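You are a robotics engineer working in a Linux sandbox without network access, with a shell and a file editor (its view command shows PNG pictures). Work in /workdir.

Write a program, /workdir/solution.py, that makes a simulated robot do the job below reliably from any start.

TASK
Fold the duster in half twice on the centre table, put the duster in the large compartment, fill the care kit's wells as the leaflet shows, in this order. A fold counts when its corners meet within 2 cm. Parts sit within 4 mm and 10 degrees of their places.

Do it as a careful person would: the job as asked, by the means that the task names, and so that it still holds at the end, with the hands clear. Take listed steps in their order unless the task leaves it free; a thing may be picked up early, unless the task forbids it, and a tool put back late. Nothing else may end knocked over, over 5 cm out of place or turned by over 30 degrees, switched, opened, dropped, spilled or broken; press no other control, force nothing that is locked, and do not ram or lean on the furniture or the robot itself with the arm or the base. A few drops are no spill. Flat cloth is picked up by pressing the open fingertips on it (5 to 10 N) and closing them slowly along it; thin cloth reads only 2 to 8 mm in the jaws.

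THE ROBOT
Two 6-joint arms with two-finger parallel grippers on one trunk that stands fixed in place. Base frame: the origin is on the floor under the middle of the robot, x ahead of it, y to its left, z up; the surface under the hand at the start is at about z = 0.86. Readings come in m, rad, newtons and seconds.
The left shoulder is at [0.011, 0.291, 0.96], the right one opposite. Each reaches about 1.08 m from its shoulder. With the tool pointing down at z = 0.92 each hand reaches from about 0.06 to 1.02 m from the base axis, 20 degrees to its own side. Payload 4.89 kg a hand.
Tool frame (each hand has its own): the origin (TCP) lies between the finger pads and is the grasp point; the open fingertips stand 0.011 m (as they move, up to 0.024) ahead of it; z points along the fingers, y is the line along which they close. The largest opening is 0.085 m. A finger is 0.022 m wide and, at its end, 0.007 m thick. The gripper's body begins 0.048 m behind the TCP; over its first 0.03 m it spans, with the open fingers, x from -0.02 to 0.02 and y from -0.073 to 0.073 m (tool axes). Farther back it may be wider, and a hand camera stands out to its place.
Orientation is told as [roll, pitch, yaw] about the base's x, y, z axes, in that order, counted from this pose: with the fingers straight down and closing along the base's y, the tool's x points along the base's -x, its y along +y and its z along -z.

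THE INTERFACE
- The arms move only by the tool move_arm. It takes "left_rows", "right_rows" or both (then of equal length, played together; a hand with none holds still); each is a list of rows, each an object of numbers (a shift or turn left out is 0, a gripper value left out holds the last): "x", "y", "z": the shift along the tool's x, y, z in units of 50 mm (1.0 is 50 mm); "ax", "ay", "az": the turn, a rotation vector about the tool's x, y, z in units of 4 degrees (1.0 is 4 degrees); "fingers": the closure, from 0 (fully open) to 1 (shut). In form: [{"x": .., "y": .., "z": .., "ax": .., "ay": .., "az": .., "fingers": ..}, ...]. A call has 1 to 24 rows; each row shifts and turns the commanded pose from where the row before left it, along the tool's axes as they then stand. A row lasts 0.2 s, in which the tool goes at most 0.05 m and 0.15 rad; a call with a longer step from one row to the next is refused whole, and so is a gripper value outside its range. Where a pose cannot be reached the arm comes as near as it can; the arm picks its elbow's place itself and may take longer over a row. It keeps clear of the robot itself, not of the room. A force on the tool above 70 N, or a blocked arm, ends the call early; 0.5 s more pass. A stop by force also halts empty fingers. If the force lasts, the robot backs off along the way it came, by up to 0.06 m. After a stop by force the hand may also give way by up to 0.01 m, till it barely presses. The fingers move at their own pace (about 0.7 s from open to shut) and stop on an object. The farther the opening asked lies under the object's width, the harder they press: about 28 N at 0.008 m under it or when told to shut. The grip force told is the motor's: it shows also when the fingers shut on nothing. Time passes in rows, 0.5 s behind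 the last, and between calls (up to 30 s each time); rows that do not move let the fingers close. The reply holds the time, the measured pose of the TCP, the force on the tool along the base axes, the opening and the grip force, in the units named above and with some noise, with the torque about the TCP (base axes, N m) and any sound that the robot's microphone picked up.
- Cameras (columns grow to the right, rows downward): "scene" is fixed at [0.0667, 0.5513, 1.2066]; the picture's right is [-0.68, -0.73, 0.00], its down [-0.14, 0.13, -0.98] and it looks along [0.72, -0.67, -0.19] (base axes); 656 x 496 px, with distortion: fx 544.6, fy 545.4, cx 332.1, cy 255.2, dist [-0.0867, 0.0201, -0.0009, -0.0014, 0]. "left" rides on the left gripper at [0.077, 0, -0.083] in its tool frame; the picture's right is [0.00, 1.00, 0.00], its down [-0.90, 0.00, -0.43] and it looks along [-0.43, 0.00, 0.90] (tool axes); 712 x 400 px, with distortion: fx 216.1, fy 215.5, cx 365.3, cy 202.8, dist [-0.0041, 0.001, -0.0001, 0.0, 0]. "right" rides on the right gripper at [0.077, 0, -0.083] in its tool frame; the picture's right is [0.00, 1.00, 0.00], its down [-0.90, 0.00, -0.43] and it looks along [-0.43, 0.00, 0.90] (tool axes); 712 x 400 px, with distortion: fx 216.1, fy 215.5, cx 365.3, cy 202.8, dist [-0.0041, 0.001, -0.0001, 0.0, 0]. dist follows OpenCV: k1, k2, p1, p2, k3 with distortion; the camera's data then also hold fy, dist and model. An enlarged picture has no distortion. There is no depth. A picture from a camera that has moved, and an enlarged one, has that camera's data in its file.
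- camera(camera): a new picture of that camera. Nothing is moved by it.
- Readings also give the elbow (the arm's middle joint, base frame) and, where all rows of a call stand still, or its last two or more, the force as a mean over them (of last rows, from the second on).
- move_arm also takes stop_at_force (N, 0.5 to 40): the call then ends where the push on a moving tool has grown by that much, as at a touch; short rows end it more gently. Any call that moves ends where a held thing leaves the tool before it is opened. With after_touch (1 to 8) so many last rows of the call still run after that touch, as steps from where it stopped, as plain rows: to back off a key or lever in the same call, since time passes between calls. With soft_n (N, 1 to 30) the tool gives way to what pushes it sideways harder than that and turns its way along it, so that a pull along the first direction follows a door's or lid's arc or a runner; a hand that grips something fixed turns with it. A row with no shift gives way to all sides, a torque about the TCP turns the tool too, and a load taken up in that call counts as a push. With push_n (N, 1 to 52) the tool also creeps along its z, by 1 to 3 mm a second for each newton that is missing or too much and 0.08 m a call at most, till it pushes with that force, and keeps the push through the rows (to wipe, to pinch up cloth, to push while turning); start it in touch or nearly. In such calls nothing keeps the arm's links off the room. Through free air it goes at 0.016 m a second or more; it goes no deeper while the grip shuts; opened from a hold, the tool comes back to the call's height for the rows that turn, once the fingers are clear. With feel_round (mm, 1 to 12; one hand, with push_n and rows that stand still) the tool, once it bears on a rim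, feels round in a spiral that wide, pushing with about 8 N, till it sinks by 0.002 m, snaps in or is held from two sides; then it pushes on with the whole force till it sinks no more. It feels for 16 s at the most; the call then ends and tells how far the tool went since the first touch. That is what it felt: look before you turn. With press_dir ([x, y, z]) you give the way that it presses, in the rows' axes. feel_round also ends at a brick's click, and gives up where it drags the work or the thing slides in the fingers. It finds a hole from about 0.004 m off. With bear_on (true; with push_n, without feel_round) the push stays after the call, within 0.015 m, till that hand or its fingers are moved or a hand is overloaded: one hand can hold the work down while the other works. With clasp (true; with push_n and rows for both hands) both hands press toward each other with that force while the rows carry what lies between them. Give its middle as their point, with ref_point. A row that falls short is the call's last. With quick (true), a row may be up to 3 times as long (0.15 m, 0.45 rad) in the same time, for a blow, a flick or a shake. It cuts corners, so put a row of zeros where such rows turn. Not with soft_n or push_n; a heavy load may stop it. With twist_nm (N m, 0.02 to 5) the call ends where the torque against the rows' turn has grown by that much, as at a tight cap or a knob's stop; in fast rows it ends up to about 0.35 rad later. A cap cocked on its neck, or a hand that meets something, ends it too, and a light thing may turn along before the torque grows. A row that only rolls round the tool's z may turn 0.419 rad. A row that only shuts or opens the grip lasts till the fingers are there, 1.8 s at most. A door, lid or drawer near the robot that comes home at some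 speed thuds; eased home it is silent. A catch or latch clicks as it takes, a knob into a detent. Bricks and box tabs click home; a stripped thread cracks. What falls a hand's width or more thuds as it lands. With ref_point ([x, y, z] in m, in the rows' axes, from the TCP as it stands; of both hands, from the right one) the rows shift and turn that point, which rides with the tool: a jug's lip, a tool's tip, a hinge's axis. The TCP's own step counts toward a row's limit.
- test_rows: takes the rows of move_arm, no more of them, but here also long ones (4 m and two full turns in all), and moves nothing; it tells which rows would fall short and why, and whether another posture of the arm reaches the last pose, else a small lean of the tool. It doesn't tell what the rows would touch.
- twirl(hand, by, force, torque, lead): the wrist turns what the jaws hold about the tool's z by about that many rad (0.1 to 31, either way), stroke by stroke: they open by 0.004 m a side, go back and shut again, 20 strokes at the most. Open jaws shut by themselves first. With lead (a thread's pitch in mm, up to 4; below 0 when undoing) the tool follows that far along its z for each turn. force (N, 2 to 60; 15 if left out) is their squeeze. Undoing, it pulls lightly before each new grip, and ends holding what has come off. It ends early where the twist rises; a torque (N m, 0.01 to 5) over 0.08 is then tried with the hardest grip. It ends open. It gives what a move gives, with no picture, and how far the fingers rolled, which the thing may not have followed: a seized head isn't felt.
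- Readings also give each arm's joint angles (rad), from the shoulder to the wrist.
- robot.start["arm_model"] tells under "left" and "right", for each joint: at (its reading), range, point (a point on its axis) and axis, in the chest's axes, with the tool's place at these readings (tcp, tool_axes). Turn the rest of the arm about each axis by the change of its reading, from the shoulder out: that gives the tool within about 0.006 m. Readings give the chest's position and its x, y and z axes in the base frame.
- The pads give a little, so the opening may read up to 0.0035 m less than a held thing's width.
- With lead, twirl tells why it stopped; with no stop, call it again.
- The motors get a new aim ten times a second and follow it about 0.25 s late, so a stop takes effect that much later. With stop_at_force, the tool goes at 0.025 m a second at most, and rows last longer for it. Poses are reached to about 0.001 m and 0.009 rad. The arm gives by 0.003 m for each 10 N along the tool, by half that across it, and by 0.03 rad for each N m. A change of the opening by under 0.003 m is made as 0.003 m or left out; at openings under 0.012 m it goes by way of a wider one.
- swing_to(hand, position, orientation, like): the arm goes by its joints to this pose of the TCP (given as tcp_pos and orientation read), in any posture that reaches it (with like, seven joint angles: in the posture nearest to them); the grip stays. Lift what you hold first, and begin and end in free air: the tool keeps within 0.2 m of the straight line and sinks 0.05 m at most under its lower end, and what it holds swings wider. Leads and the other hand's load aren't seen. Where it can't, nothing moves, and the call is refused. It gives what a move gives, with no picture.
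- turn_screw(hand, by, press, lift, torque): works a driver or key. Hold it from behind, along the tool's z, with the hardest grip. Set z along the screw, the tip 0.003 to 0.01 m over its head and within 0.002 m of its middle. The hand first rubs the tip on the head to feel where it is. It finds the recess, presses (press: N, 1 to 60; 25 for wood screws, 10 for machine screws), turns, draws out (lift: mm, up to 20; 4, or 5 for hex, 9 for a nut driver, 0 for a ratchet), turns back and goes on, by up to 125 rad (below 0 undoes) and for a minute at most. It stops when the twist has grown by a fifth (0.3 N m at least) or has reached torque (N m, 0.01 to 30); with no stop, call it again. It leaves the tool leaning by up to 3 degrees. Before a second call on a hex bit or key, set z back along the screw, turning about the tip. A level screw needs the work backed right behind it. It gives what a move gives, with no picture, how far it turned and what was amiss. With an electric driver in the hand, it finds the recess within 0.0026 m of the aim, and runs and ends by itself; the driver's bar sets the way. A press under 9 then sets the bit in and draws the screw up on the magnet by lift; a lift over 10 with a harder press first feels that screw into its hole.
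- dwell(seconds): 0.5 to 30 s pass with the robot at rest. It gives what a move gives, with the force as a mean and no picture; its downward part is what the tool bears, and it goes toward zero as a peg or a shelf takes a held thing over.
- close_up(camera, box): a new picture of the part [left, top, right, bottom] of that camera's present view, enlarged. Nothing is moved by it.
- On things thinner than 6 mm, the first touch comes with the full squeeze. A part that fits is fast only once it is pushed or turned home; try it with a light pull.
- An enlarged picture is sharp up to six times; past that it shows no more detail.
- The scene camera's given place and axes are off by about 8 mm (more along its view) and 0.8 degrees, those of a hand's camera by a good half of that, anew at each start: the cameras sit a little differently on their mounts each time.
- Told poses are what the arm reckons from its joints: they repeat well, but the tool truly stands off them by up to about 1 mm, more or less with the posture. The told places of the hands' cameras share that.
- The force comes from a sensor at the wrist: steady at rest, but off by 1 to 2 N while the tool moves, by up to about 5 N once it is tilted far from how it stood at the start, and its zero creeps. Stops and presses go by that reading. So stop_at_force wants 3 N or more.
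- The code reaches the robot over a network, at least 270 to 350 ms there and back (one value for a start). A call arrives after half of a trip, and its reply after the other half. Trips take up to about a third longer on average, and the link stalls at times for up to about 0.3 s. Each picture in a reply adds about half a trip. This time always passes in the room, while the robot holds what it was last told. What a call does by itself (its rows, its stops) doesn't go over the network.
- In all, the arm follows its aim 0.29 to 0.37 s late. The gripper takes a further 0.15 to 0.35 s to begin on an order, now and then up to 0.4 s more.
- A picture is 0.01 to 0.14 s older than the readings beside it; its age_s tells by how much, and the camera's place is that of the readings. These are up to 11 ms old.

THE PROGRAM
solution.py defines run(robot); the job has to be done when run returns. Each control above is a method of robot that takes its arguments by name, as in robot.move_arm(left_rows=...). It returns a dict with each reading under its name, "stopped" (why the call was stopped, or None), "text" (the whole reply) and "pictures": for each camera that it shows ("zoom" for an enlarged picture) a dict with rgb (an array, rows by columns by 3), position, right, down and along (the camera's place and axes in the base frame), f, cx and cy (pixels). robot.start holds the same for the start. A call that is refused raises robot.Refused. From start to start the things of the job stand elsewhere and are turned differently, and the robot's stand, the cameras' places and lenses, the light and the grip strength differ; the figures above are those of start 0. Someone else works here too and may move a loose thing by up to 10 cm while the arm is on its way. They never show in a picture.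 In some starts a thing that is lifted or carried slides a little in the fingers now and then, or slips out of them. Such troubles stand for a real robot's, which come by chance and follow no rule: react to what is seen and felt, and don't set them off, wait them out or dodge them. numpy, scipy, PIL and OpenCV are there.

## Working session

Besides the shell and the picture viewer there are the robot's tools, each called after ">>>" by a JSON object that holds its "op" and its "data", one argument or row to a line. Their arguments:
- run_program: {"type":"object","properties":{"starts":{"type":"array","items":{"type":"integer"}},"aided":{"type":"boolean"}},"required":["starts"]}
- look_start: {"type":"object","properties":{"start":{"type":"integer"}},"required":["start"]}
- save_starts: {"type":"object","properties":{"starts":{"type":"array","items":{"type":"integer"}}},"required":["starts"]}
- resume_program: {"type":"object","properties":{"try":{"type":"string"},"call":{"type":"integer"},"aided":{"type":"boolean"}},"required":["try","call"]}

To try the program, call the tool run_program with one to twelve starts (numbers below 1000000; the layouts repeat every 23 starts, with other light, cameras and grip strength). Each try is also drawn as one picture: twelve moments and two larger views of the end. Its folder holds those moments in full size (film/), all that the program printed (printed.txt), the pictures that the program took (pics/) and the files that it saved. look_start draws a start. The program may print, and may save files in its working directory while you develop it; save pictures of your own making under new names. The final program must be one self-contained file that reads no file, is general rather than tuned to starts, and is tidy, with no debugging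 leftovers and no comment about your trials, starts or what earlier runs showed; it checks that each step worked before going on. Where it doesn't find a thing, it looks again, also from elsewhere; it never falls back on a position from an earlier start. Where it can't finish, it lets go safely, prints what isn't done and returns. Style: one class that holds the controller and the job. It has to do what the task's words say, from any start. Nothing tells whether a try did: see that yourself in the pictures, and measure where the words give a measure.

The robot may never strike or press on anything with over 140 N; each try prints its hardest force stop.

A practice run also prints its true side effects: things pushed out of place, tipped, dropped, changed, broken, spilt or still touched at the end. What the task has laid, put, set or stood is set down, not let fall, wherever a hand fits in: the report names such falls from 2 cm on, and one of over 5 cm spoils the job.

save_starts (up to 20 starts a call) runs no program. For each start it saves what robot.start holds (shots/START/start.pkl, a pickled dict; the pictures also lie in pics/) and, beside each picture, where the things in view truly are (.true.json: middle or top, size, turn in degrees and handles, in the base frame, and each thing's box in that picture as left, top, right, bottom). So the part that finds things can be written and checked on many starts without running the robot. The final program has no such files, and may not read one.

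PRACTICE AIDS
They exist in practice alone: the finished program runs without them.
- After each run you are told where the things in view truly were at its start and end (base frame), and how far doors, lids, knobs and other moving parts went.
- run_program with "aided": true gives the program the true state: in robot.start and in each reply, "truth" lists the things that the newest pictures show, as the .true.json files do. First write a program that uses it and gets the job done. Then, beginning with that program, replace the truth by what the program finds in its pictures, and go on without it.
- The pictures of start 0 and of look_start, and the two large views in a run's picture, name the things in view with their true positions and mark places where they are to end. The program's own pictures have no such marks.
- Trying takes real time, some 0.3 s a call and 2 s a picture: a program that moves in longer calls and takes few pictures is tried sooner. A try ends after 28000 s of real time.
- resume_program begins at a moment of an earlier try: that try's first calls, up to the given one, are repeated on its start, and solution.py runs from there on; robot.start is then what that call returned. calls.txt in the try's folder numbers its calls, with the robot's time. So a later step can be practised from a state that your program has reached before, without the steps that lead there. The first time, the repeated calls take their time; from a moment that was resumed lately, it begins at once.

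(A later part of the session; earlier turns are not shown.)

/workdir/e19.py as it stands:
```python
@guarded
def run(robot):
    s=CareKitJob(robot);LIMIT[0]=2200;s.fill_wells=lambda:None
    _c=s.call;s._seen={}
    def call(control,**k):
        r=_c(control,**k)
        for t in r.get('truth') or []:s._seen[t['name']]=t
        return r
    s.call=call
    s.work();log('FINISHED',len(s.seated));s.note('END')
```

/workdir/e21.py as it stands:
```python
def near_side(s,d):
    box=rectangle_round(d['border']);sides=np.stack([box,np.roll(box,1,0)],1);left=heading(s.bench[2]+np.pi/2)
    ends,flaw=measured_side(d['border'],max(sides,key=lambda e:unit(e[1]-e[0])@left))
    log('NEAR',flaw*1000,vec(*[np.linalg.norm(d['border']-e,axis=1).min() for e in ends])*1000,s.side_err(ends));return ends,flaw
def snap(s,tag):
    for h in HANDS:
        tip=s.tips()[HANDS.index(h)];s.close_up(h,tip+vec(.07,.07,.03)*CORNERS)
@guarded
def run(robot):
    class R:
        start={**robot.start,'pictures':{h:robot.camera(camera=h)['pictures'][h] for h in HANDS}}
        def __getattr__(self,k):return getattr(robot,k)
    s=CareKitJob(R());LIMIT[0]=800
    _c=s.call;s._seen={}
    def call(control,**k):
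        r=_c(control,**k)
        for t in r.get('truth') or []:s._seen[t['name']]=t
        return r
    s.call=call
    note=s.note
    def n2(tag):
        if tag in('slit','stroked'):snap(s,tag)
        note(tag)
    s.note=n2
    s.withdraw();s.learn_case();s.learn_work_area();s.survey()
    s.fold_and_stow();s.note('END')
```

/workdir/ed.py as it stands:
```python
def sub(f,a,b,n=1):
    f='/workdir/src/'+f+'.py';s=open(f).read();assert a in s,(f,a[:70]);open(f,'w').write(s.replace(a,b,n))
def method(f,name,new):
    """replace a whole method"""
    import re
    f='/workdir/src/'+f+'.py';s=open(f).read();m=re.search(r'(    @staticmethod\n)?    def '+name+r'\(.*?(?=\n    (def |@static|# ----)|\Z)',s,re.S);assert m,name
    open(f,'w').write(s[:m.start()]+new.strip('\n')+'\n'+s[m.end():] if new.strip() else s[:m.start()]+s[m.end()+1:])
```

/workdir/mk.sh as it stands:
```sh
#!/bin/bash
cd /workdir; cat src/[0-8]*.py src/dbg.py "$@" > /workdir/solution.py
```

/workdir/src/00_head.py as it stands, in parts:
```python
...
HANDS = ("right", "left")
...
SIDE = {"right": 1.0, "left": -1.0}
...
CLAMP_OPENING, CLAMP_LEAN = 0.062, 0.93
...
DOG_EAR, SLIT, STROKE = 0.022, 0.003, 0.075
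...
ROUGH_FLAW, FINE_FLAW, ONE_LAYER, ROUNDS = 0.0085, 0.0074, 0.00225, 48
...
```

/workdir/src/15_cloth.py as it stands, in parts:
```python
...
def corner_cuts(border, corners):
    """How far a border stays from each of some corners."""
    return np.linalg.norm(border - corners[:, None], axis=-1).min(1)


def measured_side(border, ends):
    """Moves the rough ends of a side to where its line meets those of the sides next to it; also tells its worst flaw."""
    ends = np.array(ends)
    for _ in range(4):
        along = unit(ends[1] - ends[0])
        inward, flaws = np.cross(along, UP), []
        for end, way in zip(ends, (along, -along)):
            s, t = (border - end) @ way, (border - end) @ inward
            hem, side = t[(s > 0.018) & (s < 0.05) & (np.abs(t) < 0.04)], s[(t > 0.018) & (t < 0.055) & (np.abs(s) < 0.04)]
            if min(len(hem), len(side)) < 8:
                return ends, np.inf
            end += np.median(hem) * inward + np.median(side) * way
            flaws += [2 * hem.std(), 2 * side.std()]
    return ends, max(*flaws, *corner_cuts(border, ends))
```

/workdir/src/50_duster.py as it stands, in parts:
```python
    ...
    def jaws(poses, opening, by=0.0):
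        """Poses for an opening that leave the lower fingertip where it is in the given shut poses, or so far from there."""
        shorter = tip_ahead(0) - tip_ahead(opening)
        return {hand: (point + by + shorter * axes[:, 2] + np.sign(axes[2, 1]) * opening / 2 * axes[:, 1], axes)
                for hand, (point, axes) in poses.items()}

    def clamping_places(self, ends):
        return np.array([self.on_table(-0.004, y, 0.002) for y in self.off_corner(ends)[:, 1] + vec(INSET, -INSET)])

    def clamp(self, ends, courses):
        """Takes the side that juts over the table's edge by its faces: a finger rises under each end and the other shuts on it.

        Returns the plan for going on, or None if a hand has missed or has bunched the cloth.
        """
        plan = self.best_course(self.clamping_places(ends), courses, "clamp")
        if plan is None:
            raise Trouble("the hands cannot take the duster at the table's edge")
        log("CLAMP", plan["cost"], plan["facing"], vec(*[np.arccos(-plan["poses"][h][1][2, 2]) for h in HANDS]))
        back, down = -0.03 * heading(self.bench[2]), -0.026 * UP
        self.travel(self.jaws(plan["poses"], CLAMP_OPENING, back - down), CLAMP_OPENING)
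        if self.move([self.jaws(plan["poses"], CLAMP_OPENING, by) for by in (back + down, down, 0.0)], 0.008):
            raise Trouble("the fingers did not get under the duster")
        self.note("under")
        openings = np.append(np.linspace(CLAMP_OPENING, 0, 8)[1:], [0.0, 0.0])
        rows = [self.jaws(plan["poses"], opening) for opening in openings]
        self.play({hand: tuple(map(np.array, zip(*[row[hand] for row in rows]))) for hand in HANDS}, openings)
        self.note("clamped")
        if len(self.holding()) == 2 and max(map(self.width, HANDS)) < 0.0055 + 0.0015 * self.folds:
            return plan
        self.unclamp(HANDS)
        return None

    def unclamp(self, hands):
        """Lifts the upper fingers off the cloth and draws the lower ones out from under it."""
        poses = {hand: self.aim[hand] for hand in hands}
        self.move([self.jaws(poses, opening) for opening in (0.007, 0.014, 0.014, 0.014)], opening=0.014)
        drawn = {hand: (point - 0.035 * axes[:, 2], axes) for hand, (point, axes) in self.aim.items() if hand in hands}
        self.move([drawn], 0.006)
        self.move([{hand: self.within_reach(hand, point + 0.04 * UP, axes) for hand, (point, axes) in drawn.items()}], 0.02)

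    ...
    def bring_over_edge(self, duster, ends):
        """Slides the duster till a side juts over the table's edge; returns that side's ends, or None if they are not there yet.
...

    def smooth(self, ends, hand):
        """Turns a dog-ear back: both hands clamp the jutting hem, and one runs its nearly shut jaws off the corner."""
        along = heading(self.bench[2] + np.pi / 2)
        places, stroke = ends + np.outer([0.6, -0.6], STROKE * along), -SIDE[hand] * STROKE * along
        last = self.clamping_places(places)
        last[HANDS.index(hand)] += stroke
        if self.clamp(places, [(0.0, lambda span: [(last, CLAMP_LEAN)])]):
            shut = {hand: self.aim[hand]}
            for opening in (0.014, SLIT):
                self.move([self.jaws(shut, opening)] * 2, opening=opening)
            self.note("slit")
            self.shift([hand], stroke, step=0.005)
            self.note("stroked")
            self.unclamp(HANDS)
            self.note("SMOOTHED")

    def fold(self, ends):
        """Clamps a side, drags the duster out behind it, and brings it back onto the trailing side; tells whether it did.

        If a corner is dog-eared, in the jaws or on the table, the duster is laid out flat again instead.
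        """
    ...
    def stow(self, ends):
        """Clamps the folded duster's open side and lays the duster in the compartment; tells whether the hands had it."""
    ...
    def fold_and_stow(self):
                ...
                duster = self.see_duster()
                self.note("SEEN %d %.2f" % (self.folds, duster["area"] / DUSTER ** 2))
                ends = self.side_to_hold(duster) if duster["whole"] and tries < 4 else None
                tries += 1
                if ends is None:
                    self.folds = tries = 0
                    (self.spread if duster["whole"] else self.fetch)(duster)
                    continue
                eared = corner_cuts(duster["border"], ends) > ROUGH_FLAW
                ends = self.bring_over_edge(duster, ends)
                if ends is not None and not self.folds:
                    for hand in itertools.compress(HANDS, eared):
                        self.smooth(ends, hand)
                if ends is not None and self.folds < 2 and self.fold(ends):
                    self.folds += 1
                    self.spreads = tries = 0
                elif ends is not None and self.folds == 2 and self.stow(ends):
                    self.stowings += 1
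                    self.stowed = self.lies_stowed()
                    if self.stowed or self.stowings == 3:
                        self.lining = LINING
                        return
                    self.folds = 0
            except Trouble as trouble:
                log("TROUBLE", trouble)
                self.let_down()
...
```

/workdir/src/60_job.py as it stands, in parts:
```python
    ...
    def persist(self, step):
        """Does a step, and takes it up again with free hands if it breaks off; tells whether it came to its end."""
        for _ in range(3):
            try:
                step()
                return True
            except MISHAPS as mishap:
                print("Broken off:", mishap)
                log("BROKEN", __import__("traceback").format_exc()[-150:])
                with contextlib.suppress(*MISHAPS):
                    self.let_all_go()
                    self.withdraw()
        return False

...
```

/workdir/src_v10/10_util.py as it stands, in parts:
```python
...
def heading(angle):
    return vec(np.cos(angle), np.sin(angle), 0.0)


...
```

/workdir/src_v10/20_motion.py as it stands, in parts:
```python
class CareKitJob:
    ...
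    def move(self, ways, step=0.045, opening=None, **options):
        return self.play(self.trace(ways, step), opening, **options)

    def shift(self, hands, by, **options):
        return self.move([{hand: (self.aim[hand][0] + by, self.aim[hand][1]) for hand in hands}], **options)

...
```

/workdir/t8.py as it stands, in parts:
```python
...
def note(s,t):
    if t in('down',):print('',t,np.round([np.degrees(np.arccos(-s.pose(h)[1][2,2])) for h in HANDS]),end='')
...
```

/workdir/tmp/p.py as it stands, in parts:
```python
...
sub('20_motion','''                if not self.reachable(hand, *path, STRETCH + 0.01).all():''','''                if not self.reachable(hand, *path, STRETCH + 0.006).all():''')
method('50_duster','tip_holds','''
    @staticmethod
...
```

>>> {"op": "resume_program", "data": {
  "try": "037_start119",
  "call": 190,
  "aided": true
}}

```text
start 119: the program ran to its end; ended at 909 s after 171 calls; force stops 0; side effects: none; picture: runs/042_start119/film.png
truly, at the start (base frame, m): duster middle [0.703, 0.336, 0.882], its own corners [[0.735, 0.224, 0.861], [0.737, 0.336, 0.861], [0.687, 0.45, 0.861], [0.682, 0.276, 0.877]], 18% lying open; centre table top [1.015, 0.2, 0.86], turned 90.0 degrees; large compartment top [0.779, -0.061, 0.875], turned -90.0 degrees; polish bottle middle [0.618, -0.189, 0.92], turned 168.0 degrees; fret oil bottle middle [0.642, 0.043, 0.911], turned -139.0 degrees; dusting brush middle [0.633, -0.039, 0.906], turned -90.0 degrees; guitar slide middle [0.633, -0.093, 0.899], turned -90.0 degrees; bridge pin tube middle [0.584, -0.041, 0.885], turned -100.0 degrees; lube stick middle [0.586, -0.137, 0.883], turned -4.0 degrees; pick tin middle [0.603, -0.332, 0.887], turned -68.0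 degrees; wax pot middle [0.643, -0.138, 0.888], turned -98.0 degrees
truly, at the end (base frame, m): duster middle [0.775, -0.062, 0.88], its own corners [[0.7, -0.129, 0.88], [0.708, -0.128, 0.888], [0.707, -0.127, 0.889], [0.704, -0.134, 0.876]], 27% lying open; centre table top [1.015, 0.2, 0.86], turned 90.0 degrees; large compartment top [0.779, -0.061, 0.875], turned -90.0 degrees; polish bottle middle [0.618, -0.189, 0.92], turned 168.0 degrees; fret oil bottle middle [0.642, -0.266, 0.911], turned -159.0 degrees; dusting brush middle [0.633, -0.039, 0.906], turned -90.0 degrees; guitar slide middle [0.633, -0.093, 0.899], turned -90.0 degrees; bridge pin tube middle [0.584, -0.041, 0.885], turned -100.0 degrees; lube stick middle [0.586, -0.137, 0.883], turned -4.0 degrees; pick tin middle [0.603, -0.332, 0.887], turned -68.0 degrees; wax pot middle [0.643, -0.138, 0.888], turned -99.0 degrees; care kit case middle [0.779, -0.12, 0.883], turned -90.0 degrees; packing work board middle [0.745, -0.12, 0.865], turned -90.0 degrees; guitar lead middle [1.122, -0.027, 0.876]
truly, parts that move: gummed tape dispenser lever turns from 0 (shut) to 40 (open) degrees: -0 at the start, -0 to -0 on the way, -0 at the end; guitar b tuning peg turns from -360 (shut) to 360 (open) degrees: 0 at the start, 0 to 0 on the way, 0 at the end; guitar high e tuning peg turns from -360 (shut) to 360 (open) degrees: 0 at the start, 0 to 0 on the way, 0 at the end; guitar high e string slides from 0 (shut) to 4 (open) mm: -0 at the start, -0 to -0 on the way, -0 at the end
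```

```bash
cd /workdir; for r in 041 042; do echo $r; grep -v "search\|spot\|mount\|CLAMP\|SLIDE\|pinched\| slit \| down \| apex \| under " runs/${r}_start119/log.txt | sed 's/| tips.* w / w /' | cut -c1-130; done
```

```text
041
1207 SEEN 0 1.01 0.99 (334,51,4) (56,48,15) (32,329,16) (318,345,2)  w [85.1, 85.1] 0/0
1207 side 0 12.4 -7.1 true-seen [[[12,16,15]],[[8,-2,16]]]
1222 SLID 0.98 (271,46,4) (-11,65,11) (-17,344,4) (273,341,1)  w [85.1, 85.1] 0/0
1222 juts 7.9 [-16.7, -19.7] [45.5, 345.4]
1234 clamped 0.96 (268,51,3) (-9,61,13) (-22,341,-6) (262,348,1)  w [2.1, 10.9] 24/24
1253 clamped 0.79 (236,69,2) (-19,84,-43) (-17,320,-69) (211,365,1)  w [0.001, 0.001] 19/19
1264 SEEN 0 0.78 0.79 (236,69,2) (-19,83,-43) (-17,320,-69) (211,365,1)  w [84.7, 85.1] 0/0
1264 side 0 9.6 18.9 true-seen [[[-14,17,-43]],[[-4,-20,-69]]]
1264 SPREAD tips False 0.054 0.051 (1, -1) c3:21 c0:83 span 276 [[194.7, 350.6], [152.7, 77.4]]
1288 TROUBLE the duster slipped, or the arms were stopped
1315 SEEN 0 0.41 0.41 (133,164,22) (69,108,1) (201,194,1) (286,180,1)  w [85.1, 85.1] 0/0
1315 SPREAD edge False 0.079 0.38 (-1, -1) c3:121 c1:37 span 163 [[236.7, 69.5], [73.2, 70.3]]
1363 SEEN 0 0.61 0.57 (199,110,1) (239,51,1) (61,43,3) (207,273,2)  w [85.1, 85.1] 0/0
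1363 SPREAD edge False 0.281 0.065 (1, -1) c3:20 c2:22 span 242 [[209.2, 253.1], [82.5, 46.7]]
1409 SEEN 0 0.99 0.98 (30,323,5) (42,40,1) (321,36,17) (314,312,9)  w [85.1, 85.1] 0/0
1409 side 0 10.9 -1.5 true-seen [[[5,11,1]],[[5,0,5]]]
1424 SLID 0.96 (-16,338,-1) (-2,64,1) (271,44,16) (267,320,9)  w [85.1, 85.1] 0/0
1424 juts 14.5 [-18.3, -15.7] [44.5, 339.3]
1435 clamped 0.96 (-18,336,8) (-8,65,-3) (271,44,16) (266,321,9)  w [2.1, 2.1] 23/23
1443 stroked 0.97 (-18,336,8) (-14,40,13) (271,44,16) (265,321,9)  w [2.4, 2.1] 0/23
1449 SMOOTHED 0.97 (-20,335,-2) (-12,49,-9) (271,44,16) (265,321,9)  w [14.3, 14.0] 0/0
1463 clamped 0.96 (-16,332,19) (-15,47,12) (272,46,16) (261,324,9)  w [2.4, 3.2] 3/8
1478 out 0.92 (280,330,46) (277,46,46) (19,35,1) (17,323,1)  w [2.4, 2.1] 2/6
1482 trailing 8.6 2.2 [15.9, 9.8] true-seen [[[3,0,1]],[[7,-6,1]]]
1482 verdict True False True
1496 SEEN 0 1.01 0.99 (326,335,1) (324,52,15) (38,35,1) (35,322,1)  w [85.1, 85.1] 0/0
1496 side 0 8.4 -1.6 true-seen [[[0,0,1]],[[6,-7,1]]]
1510 SLID 0.98 (277,336,1) (267,54,15) (-19,46,-4) (-8,330,-7)  w [85.1, 85.1] 0/0
1510 juts 9.4 [-18.4, -15.9] [46.4, 340.2]
1523 clamped 0.98 (269,342,1) (266,56,15) (-19,48,15) (-9,324,8)  w [2.1, 3.2] 23/5
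1539 out 0.91 (15,334,5) (22,41,1) (276,44,50) (280,319,34)  w [2.1, 2.4] 23/3
1542 trailing 7.1 -2.8 [14.3, 11.9] true-seen [[[7,4,1]],[[3,-1,5]]]
1542 verdict True False False
1556 SEEN 0 1.01 0.98 (33,333,5) (41,40,1) (331,43,5) (318,323,10)  w [84.7, 85.1] 0/0
1556 side 0 5.8 -4.2 true-seen [[[2,4,1]],[[5,0,5]]]
1570 SLID 0.98 (-17,340,-3) (-9,51,-12) (274,42,6) (268,323,10)  w [84.7, 85.1] 0/0
1570 juts 14.5 [-18.3, -15.7] [43.3, 340.4]
1583 clamped 0.99 (-15,338,16) (-17,54,13) (273,43,6) (264,327,9)  w [2.1, 2.1] 24/24
1598 out 0.93 (281,337,44) (278,54,46) (13,46,1) (17,336,1)  w [2.1, 2.1] 23/24
1602 trailing 8.4 1.9 [8.8, 10.4] true-seen [[[4,-1,1]],[[7,-6,1]]]
1602 verdict False False True
1616 SEEN 0 1.02 0.98 (327,342,1) (319,59,17) (31,47,1) (35,336,1)  w [85.1, 85.1] 0/0
1616 side 0 7.8 -3.4 true-seen [[[0,1,1]],[[5,-7,1]]]
1630 SLID 0.98 (276,336,1) (265,54,17) (-20,46,-8) (-9,332,-8)  w [85.1, 85.1] 0/0
1630 juts 9.3 [-19.1, -17.5] [46.2, 341.2]
1642 clamped 0.97 (257,350,1) (261,63,17) (-22,49,18) (-11,326,8)  w [2.1, 2.4] 23/4
1658 out 0.92 (14,335,5) (21,40,1) (274,44,53) (279,323,36)  w [2.1, 2.4] 23/5
1661 trailing 5.7 -1.5 [15.4, 11.6] true-seen [[[6,3,1]],[[4,0,5]]]
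1661 verdict True False False
1675 SEEN 0 1.02 1.0 (31,335,5) (39,41,1) (330,44,7) (317,326,10)  w [85.1, 85.1] 0/0
1675 SPREAD edge False 0.364 0.05 (1, -1) c1:17 c0:18 span 264 [[49.6, 55.0], [41.1, 319.8]]
1716 SEEN 0 0.93 0.91 (274,338,16) (294,53,3) (46,28,1) (32,318,1)  w [84.7, 85.1] 0/0
1716 side 0 7.7 -5.5 true-seen [[[-1,1,1]],[[5,-6,1]]]
1730 SLID 0.91 (227,337,16) (226,53,3) (-21,47,-8) (-8,334,-8)  w [84.7, 85.1] 0/0
1730 juts 9.5 [-20.2, -17.0] [45.4, 343.1]
1742 clamped 0.91 (220,340,15) (223,53,3) (-22,50,19) (-8,329,5)  w [2.1, 3.5] 23/5
1758 out 0.93 (11,335,6) (22,39,1) (276,45,56) (280,327,32)  w [2.1, 2.4] 23/3
1761 trailing 4.2 0.702 [20.3, 9.6] true-seen [[[1,4,1]],[[2,3,6]]]
1761 verdict True False False
1776 SEEN 0 1.03 1.0 (29,335,6) (39,39,1) (334,46,7) (315,328,9)  w [85.1, 84.7] 0/0
1776 side 0 4.8 -5.9 true-seen [[[-2,5,1]],[[4,2,6]]]
1790 SLID 0.98 (-14,343,-14) (-3,49,-16) (272,42,7) (265,326,9)  w [85.1, 84.7] 0/0
1790 juts 3.8 [-8.0, -8.0] [43.0, 342.0]
1803 clamped 0.96 (-23,336,20) (-5,59,5) (266,42,6) (257,328,9)  w [2.4, 8.4] 6/23
1814 SEEN 0 0.84 0.85 (-10,344,-59) (-3,70,-28) (248,64,5) (220,347,9)  w [85.1, 85.1] 0/0
1814 side 0 4.0 6.8 true-seen [[[6,8,-28]],[[0,-4,-59]]]
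1828 SEEN 0 0.88 0.87 (-14,331,-28) (-3,48,-13) (258,54,6) (222,337,10)  w [85.1, 85.1] 0/0
1828 side 0 6.3 0.466 true-seen [[[5,8,-13]],[[-3,-2,-28]]]
1842 SEEN 0 0.81 0.79 (-2,334,3) (11,55,1) (257,54,6) (223,337,10)  w [85.1, 85.1] 0/0
1842 SPREAD edge False 0.254 0.59 (1, -1) c2:18 c3:22 span 245 [[247.3, 69.7], [223.1, 314.3]]
1886 SEEN 0 1.01 1.0 (28,325,5) (35,31,1) (325,40,11) (314,311,14)  w [85.1, 85.1] 0/0
1886 side 0 5.5 -5.2 true-seen [[[0,6,1]],[[3,2,5]]]
1900 SLID 0.97 (-14,345,-9) (-3,53,-13) (272,50,10) (269,321,13)  w [85.1, 85.1] 0/0
1900 juts 4.3 [-8.1, -8.0] [45.0, 343.0]
1913 clamped 0.93 (-17,337,19) (-5,58,3) (263,48,10) (257,326,13)  w [2.8, 2.4] 3/8
e 1838, in lead
    stop = self.move(ways[1:], step, 0.0, **options)
  File "solution.py", line 466, in move
    return self.play(self.trace(ways, step), opening, **options)
           ~~~~~~~~~^^^^^^^^^^^^^^^^^^^^^^^^^^^^^^^^^^^^^^^^^^^^
  File "solution.py", line 428, in play
    reply = self.call("move_arm", **{hand + "_rows": rows[hand][first:first + 24] for hand in rows}, **options)
  File "solution.py", line 2261, in call
    r=_c(control,**k)
  File "solution.py", line 2206, in _c
    if s.state['time_s']-s.robot.start['time_s']>LIMIT[0]:raise RuntimeError('time limit')
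                                                          ^^^^^^^^^^^^^^^^^^^^^^^^^^^^^^^^
RuntimeError: time limit
042
 617 SEEN 0 1.02 0.99 (18,324,2) (42,41,1) (332,52,1) (315,340,1)  w [85.1, 85.1] 0/0
 617 side 0 13.3 -5.1 true-seen [[[-3,16,1]],[[4,2,2]]]
 632 SLID 0.99 (-17,344,-5) (-12,60,-12) (269,44,1) (278,333,1)  w [85.1, 85.1] 0/0
 632 juts 16.4 [-21.2, -16.4] [44.7, 342.4]
 643 clamped 0.98 (-20,343,5) (-17,69,-4) (269,44,1) (278,333,1)  w [2.1, 1.8] 23/23
 652 stroked 0.99 (-21,341,3) (-16,56,-14) (269,43,1) (276,332,1)  w [2.4, 1.8] 0/24
 658 SMOOTHED 0.99 (-21,340,-4) (-16,56,-14) (269,43,1) (276,332,1)  w [14.3, 13.6] 0/0
 672 clamped 0.96 (-19,337,22) (-22,59,18) (265,43,1) (270,335,1)  w [2.1, 2.1] 24/23
 688 out 0.94 (281,338,47) (273,57,54) (19,46,9) (13,338,1)  w [1.8, 2.1] 24/24
 692 trailing 3.3 2.3 [13.0, 13.0] true-seen [[[5,4,9]],[[0,0,1]]]
 692 verdict False False False
 703 free 0.5 (14,339,5) (13,52,5) (16,45,8) (14,338,1)  w [13.6, 14.0] 0/0
 703 FOLDED
 710 SEEN 1 0.52 0.5 (14,339,5) (13,52,5) (16,45,8) (14,338,1)  w [84.7, 85.1] 0/0
 710 sizes [150.7, 301.4]
 710 eared False
 710 side 1 5.1 -146.5 true-seen [[[-1,12,5],[2,5,8]],[[3,0,5],[3,-1,1]]]
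 710 side 1 2.8 2.6 true-seen [[[3,0,5],[3,-1,1]],[]]
 732 SLID 0.51 (-27,51,-8) (258,39,4) (266,42,8) (-23,51,-11)  w [84.7, 85.1] 0/0
 732 juts 3.7 [-20.7, -17.7] [45.8, 195.9]
 743 clamped 0.51 (-25,53,23) (257,40,4) (265,43,8) (-22,53,19)  w [2.8, 2.8] 24/24
 759 out 0.44 (276,49,58) (45,22,11) (40,26,8) (275,50,55)  w [2.4, 2.4] 23/23
 762 trailing 6.8 2.7 [36.0, 21.7] true-seen [[[9,1,11],[5,5,8]],[]]
 762 verdict False True False
 776 SEEN 1 0.52 0.51 (352,53,1) (63,18,11) (58,22,8) (344,50,6)  w [85.1, 85.1] 0/0
 776 sizes [153.0, 302.8]
 776 eared False
 776 side 1 4.4 2.1 true-seen [[[4,5,11],[-1,9,8]],[]]
 793 SLID 0.49 (275,47,1) (-19,50,7) (-22,54,4) (266,45,5)  w [85.1, 85.1] 0/0
 793 juts 3.7 [-22.0, -17.4] [46.0, 197.0]
 805 clamped 0.5 (274,47,1) (-19,50,14) (-24,58,21) (265,45,6)  w [3.8, 2.8] 7/23
 821 out 0.46 (29,23,5) (275,47,49) (274,54,56) (33,21,1)  w [3.2, 2.8] 4/23
 824 trailing 4.5 3.2 [26.3, 13.7] true-seen [[[3,0,4],[6,-2,1]],[]]
 824 verdict False False False
 834 free 0.26 (27,24,5) (33,25,12) (29,27,11) (33,21,1)  w [14.0, 13.6] 0/0
 834 FOLDED
 840 SEEN 2 0.26 0.26 (27,24,5) (33,25,12) (29,27,11) (33,21,1)  w [84.7, 85.1] 0/0
 840 sizes [151.2, 158.5]
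 840 eared False
 840 side 2 3.4 0.285 true-seen [[[-1,5,5],[5,6,12],[1,8,11],[5,2,1]],[]]
 854 SLID 0.25 (-22,49,-2) (-19,50,10) (-22,53,9) (-15,46,-7)  w [84.7, 85.1] 0/0
 854 juts 3.7 [-22.8, -21.7] [44.2, 197.2]
 873 clamped 0.24 (-23,51,18) (-21,50,18) (-24,55,21) (-18,48,14)  w [4.9, 4.9] 23/23
 876 STOW [-1.0, -0.004, 0.0] 0.6
 882 hang 0.06 (282,-232,224) (283,-233,223) (285,-228,226) (282,-235,220)  w [4.6, 3.8] 23/23
 882 watch 1.0
 886 watch 0.996
 891 leans [0.516, 0.607]
 896 STOWED 0.27 (147,-232,20) (155,-231,28) (154,-230,29) (151,-237,16)  w [14.3, 14.0] 0/0
 909 stowed sizes [151.1, 153.9] 0.258
 909 END 0.27 (147,-232,20) (155,-231,28) (154,-230,29) (151,-237,16)  w [85.1, 14.0] 0/0
```

```bash
cd /workdir && cat > tmp/a.py <<'E'
from ed import sub,method
method('50_duster','smooth','''
    def smooth(self, ends, hand):
        """Turns a dog-ear back: both hands clamp the jutting hem, and one runs its nearly shut jaws off the corner.

        Tells whether the hands had the hem.
        """
        stroke = -SIDE[hand] * STROKE * heading(self.bench[2] + np.pi / 2)
        strokes = np.outer([other == hand for other in HANDS], stroke)
        if self.clamp(ends - 0.6 * strokes, [(0.0, lambda span: [(self.clamping_places(ends + 0.4 * strokes), CLAMP_LEAN)])]):
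            shut = {hand: self.aim[hand]}
            for opening in (0.014, SLIT):
                self.move([self.jaws(shut, opening)] * 2, opening=opening)
            self.note("slit")
            self.shift([hand], stroke, step=0.005)
            self.note("stroked")
            self.unclamp(HANDS)
            self.note("SMOOTHED")
            return True
        return False
''')
sub('50_duster','''                eared = corner_cuts(duster["border"], ends) > ROUGH_FLAW
                ends = self.bring_over_edge(duster, ends)
                if ends is not None and not self.folds:
                    for hand in itertools.compress(HANDS, eared):
                        self.smooth(ends, hand)
                if ends is not None and self.folds < 2 and self.fold(ends):
                    self.folds += 1
                    self.spreads = tries = 0
                elif ends is not None and self.folds == 2 and self.stow(ends):
''','''                eared = [] if self.folds else itertools.compress(HANDS, corner_cuts(duster["border"], ends) > FINE_FLAW)
                ends = self.bring_over_edge(duster, ends)
                if ends is None or not all(self.smooth(ends, hand) for hand in eared):
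                    continue
                if self.folds < 2 and self.fold(ends):
                    self.folds += 1
                    self.spreads = tries = 0
                elif self.folds == 2 and self.stow(ends):
''')
sub('50_duster','''        self.unclamp(HANDS)
        return None

    def unclamp(self, hands):
''','''        self.unclamp(HANDS, 0.035)
        return None

    def unclamp(self, hands, opening=0.014):
''')
sub('50_duster','''        self.move([self.jaws(poses, opening) for opening in (0.007, 0.014, 0.014, 0.014)], opening=0.014)
''','''        self.move([self.jaws(poses, share * opening) for share in (0.5, 1, 1, 1)], opening=opening)
''')
sub('60_job','for _ in range(3):\n            try:','for _ in range(4):\n            try:')
E
PYTHONPATH=.:$PYTHONPATH python3 tmp/a.py && ./mk.sh e21.py && grep -n "self.unclamp" src/*.py
```

```text
src/50_duster.py:375:        self.unclamp(HANDS, 0.035)
src/50_duster.py:392:                self.unclamp([hand])
src/50_duster.py:510:            self.unclamp(HANDS)
src/50_duster.py:552:        self.unclamp(HANDS)
src/50_duster.py:578:        self.unclamp(HANDS)
```

>>> {"op": "resume_program", "data": {
  "try": "037_start119",
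  "call": 379,
  "aided": true
}}

```text
start 119: the program ran to its end; ended at 1920 s after 313 calls; force stops 0; side effects: ck duster is still touched; picture: runs/043_start119/film.png
truly, at the start (base frame, m): duster middle [0.703, 0.336, 0.882], its own corners [[0.735, 0.224, 0.861], [0.737, 0.336, 0.861], [0.687, 0.45, 0.861], [0.682, 0.276, 0.877]], 18% lying open; centre table top [1.015, 0.2, 0.86], turned 90.0 degrees; large compartment top [0.779, -0.061, 0.875], turned -90.0 degrees; polish bottle middle [0.618, -0.189, 0.92], turned 168.0 degrees; fret oil bottle middle [0.642, 0.043, 0.911], turned -139.0 degrees; dusting brush middle [0.633, -0.039, 0.906], turned -90.0 degrees; guitar slide middle [0.633, -0.093, 0.899], turned -90.0 degrees; bridge pin tube middle [0.584, -0.041, 0.885], turned -100.0 degrees; lube stick middle [0.586, -0.137, 0.883], turned -4.0 degrees; pick tin middle [0.603, -0.332, 0.887], turned -68.0 degrees; wax pot middle [0.643, -0.138, 0.888], turned -98.0 degrees
truly, at the end (base frame, m): duster middle [0.675, 0.3, 0.862], its own corners [[0.549, 0.153, 0.867], [0.54, 0.43, 0.876], [0.821, 0.448, 0.871], [0.821, 0.158, 0.866]], 98% lying open; centre table top [1.015, 0.2, 0.86], turned 90.0 degrees; large compartment top [0.779, -0.061, 0.875], turned -90.0 degrees; polish bottle middle [0.618, -0.189, 0.92], turned 168.0 degrees; fret oil bottle middle [0.642, -0.266, 0.911], turned -159.0 degrees; dusting brush middle [0.633, -0.039, 0.906], turned -90.0 degrees; guitar slide middle [0.633, -0.093, 0.899], turned -90.0 degrees; bridge pin tube middle [0.584, -0.041, 0.885], turned -100.0 degrees; lube stick middle [0.586, -0.137, 0.883], turned -4.0 degrees; pick tin middle [0.603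, -0.332, 0.887], turned -68.0 degrees; wax pot middle [0.643, -0.138, 0.888], turned -99.0 degrees; packing work board middle [0.745, -0.12, 0.865], turned -90.0 degrees; care kit case middle [0.779, -0.12, 0.883], turned -90.0 degrees; gummed tape dispenser middle [0.828, 0.76, 0.951], turned -180.0 degrees
truly, parts that move: gummed tape dispenser lever turns from 0 (shut) to 40 (open) degrees: -0 at the start, -0 to -0 on the way, -0 at the end; guitar high e tuning peg turns from -360 (shut) to 360 (open) degrees: 0 at the start, 0 to 0 on the way, 0 at the end
```

```bash
cd /workdir; for r in 043; do echo $r; grep -v "search\|spot\|mount\|CLAMP\|SLIDE\|pinched\| slit \| down \| apex \| under \| SLID " runs/${r}_start119/log.txt | sed 's/| tips.* w / w /' | cut -c1-120 | head -75; done
```

```text
043
1206 SEEN 0 1.01 0.99 (334,51,4) (56,48,15) (32,329,16) (318,345,2)  w [85.1, 85.1] 0/0
1206 side 0 12.4 -6.6 true-seen [[[12,16,15]],[[7,-2,16]]]
1220 juts 8.1 [-16.3, -20.5] [43.5, 343.7]
1232 clamped 0.92 (269,66,2) (-3,58,15) (-18,336,12) (235,362,1)  w [2.1, 8.8] 23/16
1244 SEEN 0 0.92 0.92 (269,66,3) (-16,62,7) (-19,337,-35) (236,362,2)  w [85.1, 85.1] 0/0
1244 side 0 7.1 -0.174 true-seen [[[3,16,7]],[[-9,-2,-35]]]
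1258 SEEN 0 0.90 0.88 (277,68,3) (25,58,15) (-19,331,2) (239,362,1)  w [85.1, 84.7] 0/0
1258 side 0 12.5 -1.152 true-seen [[[10,20,15]],[[3,2,2]]]
1272 SEEN 0 0.83 0.81 (281,68,3) (37,61,15) (18,332,15) (239,361,1)  w [85.1, 84.7] 0/0
1272 side 0 11.3 0.634 true-seen [[[11,19,15]],[[4,-2,15]]]
1286 juts 14.1 [-13.3, -6.2] [43.0, 340.0]
1298 clamped 0.91 (280,68,3) (2,57,15) (0,338,1) (240,361,1)  w [2.1, 0.0] 24/17
1310 SEEN 0 0.94 0.91 (280,68,3) (2,58,15) (2,339,1) (240,361,1)  w [84.7, 85.1] 0/0
1310 SPREAD tips False 0.054 0.08 (1, -1) c3:22 c0:81 span 281 [[223.3, 346.1], [198.2, 66.0]]
1330 STOP stopped in row 3 (right hand): the held thing left the tool; the commanded pose is now the measured one [] [(0
1333 TROUBLE the duster slipped, or the arms were stopped
1359 SEEN 0 0.33 0.33 (109,165,1) (76,121,12) (121,216,1) (300,171,1)  w [85.1, 85.1] 0/0
1359 SPREAD edge False 0.089 0.429 (-1, 1) c3:57 c1:99 span 127 [[283.2, 116.4], [163.0, 72.5]]
1406 SEEN 0 0.30 0.28 (181,40,1) (146,13,1) (127,38,14) (276,213,1)  w [85.1, 84.7] 0/0
1406 SPREAD tips False 0.039 0.106 (-1, 1) c3:22 c0:39 span 143 [[283.6, 191.2], [201.2, 74.0]]
1456 SEEN 0 0.61 0.59 (69,157,3) (234,-51,11) (239,54,9) (279,187,8)  w [85.1, 85.1] 0/0
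1459 FETCH left [0.252, 0.13, 0.006]
1497 SEEN 0 0.26 0.25 (128,187,4) (150,170,7) (290,121,1) (224,233,8)  w [85.1, 85.1] 0/0
1497 SPREAD tips False 0.03 0.13 (-1, 1) c1:80 c3:38 span 145 [[192.5, 102.0], [262.2, 229.7]]
1554 SEEN 0 0.55 0.53 (174,103,9) (250,18,19) (135,269,16) (270,302,5)  w [84.7, 84.7] 0/0
1554 SPREAD edge False 0.125 0.594 (-1, 1) c2:18 c0:28 span 143 [[151.9, 260.9], [194.1, 123.6]]
1599 SEEN 0 0.31 0.3 (335,26,14) (213,37,25) (314,200,13) (247,129,1)  w [85.1, 85.1] 0/0
1599 SPREAD tips False 0.035 0.24 (-1, 1) c2:19 c1:59 span 169 [[304.6, 183.5], [269.3, 18.0]]
1654 SEEN 0 0.82 0.79 (93,2,36) (258,67,18) (332,251,1) (59,235,16)  w [85.1, 85.1] 0/0
1654 side 0 12.9 34.9 true-seen [[],[[10,-9,16]]]
1654 SPREAD tips False 0.047 0.112 (-1, -1) c2:18 c3:106 span 282 [[320.7, 235.6], [60.0, 127.8]]
1705 SEEN 0 0.74 0.72 (166,0,16) (86,246,18) (294,360,12) (226,98,18)  w [84.7, 85.1] 0/0
1705 side 0 16.9 -1.268 true-seen [[[-7,17,16]],[[20,-10,18]]]
1721 juts 12.8 [-18.5, -20.2] [43.9, 338.2]
1733 clamped 0.7 (-25,52,5) (-9,324,12) (239,349,12) (70,135,18)  w [2.1, 6.6] 24/16
1745 SEEN 0 0.73 0.7 (-23,52,5) (-6,327,16) (239,349,12) (70,135,18)  w [85.1, 85.1] 0/0
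1745 side 0 12.7 -0.959 true-seen [[[-2,6,5]],[[15,-12,16]]]
1758 SEEN 0 0.65 0.63 (-4,68,1) (31,323,16) (245,355,10) (120,131,37)  w [85.1, 85.1] 0/0
1758 SPREAD tips False 0.047 0.055 (1, -1) c0:24 c1:69 span 264 [[18.2, 77.9], [99.5, 329.5]]
1809 SEEN 0 0.78 0.75 (300,39,4) (254,307,16) (152,406,1) (76,132,16)  w [85.1, 85.1] 0/0
1809 side 0 12.8 -4.4 true-seen [[[11,10,16]],[[4,-1,1]]]
1826 juts 9.0 [-23.5, -15.8] [45.3, 340.7]
1840 clamped 0.74 (226,33,5) (106,275,17) (-16,342,13) (-10,59,20)  w [1.8, 3.5] 23/8
1849 STOP stopped in row 15 (right hand): the held thing left the tool; the commanded pose is now the measured one [] [(
1849 stroked 0.76 (227,33,5) (106,275,17) (-16,341,15) (-24,49,1)  w [2.8, 3.2] 0/7
1855 SMOOTHED 0.75 (227,33,5) (106,275,17) (-17,340,-12) (-24,49,-2)  w [14.0, 14.3] 0/0
1864 clamped 0.75 (227,36,5) (102,276,17) (-20,336,23) (-21,52,17)  w [2.1, 2.1] 24/23
1879 out 0.92 (18,36,1) (28,316,17) (280,333,52) (274,50,52)  w [2.1, 2.1] 24/24
1882 trailing 12.7 -1.6 [16.9, 12.5] true-seen [[[2,1,1]],[[16,-16,17]]]
1882 verdict False False True
1896 SEEN 0 1.02 0.99 (37,36,1) (46,316,17) (325,338,11) (327,48,6)  w [85.1, 85.1] 0/0
1896 side 0 14.1 -5.1 true-seen [[[-1,3,1]],[[16,-15,17]]]
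1911 juts 14.1 [-7.1, -22.8] [46.0, 342.4]
py", line 1888, in clamp
    self.play({hand: tuple(map(np.array, zip(*[row[hand] for row in rows]))) for hand in HANDS}, openings)
    ~~~~~~~~~^^^^^^^^^^^^^^^^^^^^^^^^^^^^^^^^^^^^^^^^^^^^^^^^^^^^^^^^^^^^^^^^^^^^^^^^^^^^^^^^^^^^^^^^^^^^^
  File "solution.py", line 428, in play
    reply = self.call("move_arm", **{hand + "_rows": rows[hand][first:first + 24] for hand in rows}, **options)
  File "solution.py", line 2263, in call
    r=_c(control,**k)
  File "solution.py", line 2208, in _c
    if s.state['time_s']-s.robot.start['time_s']>LIMIT[0]:raise RuntimeError('time limit')
                                                          ^^^^^^^^^^^^^^^^^^^^^^^^^^^^^^^^
RuntimeError: time limit
```

```bash
cd /workdir && sed -i 's/LIMIT\[0\]=2200/LIMIT[0]=1100/' e19.py && ./mk.sh e19.py && cp -r src src_v11
```

```text
(no output)
```

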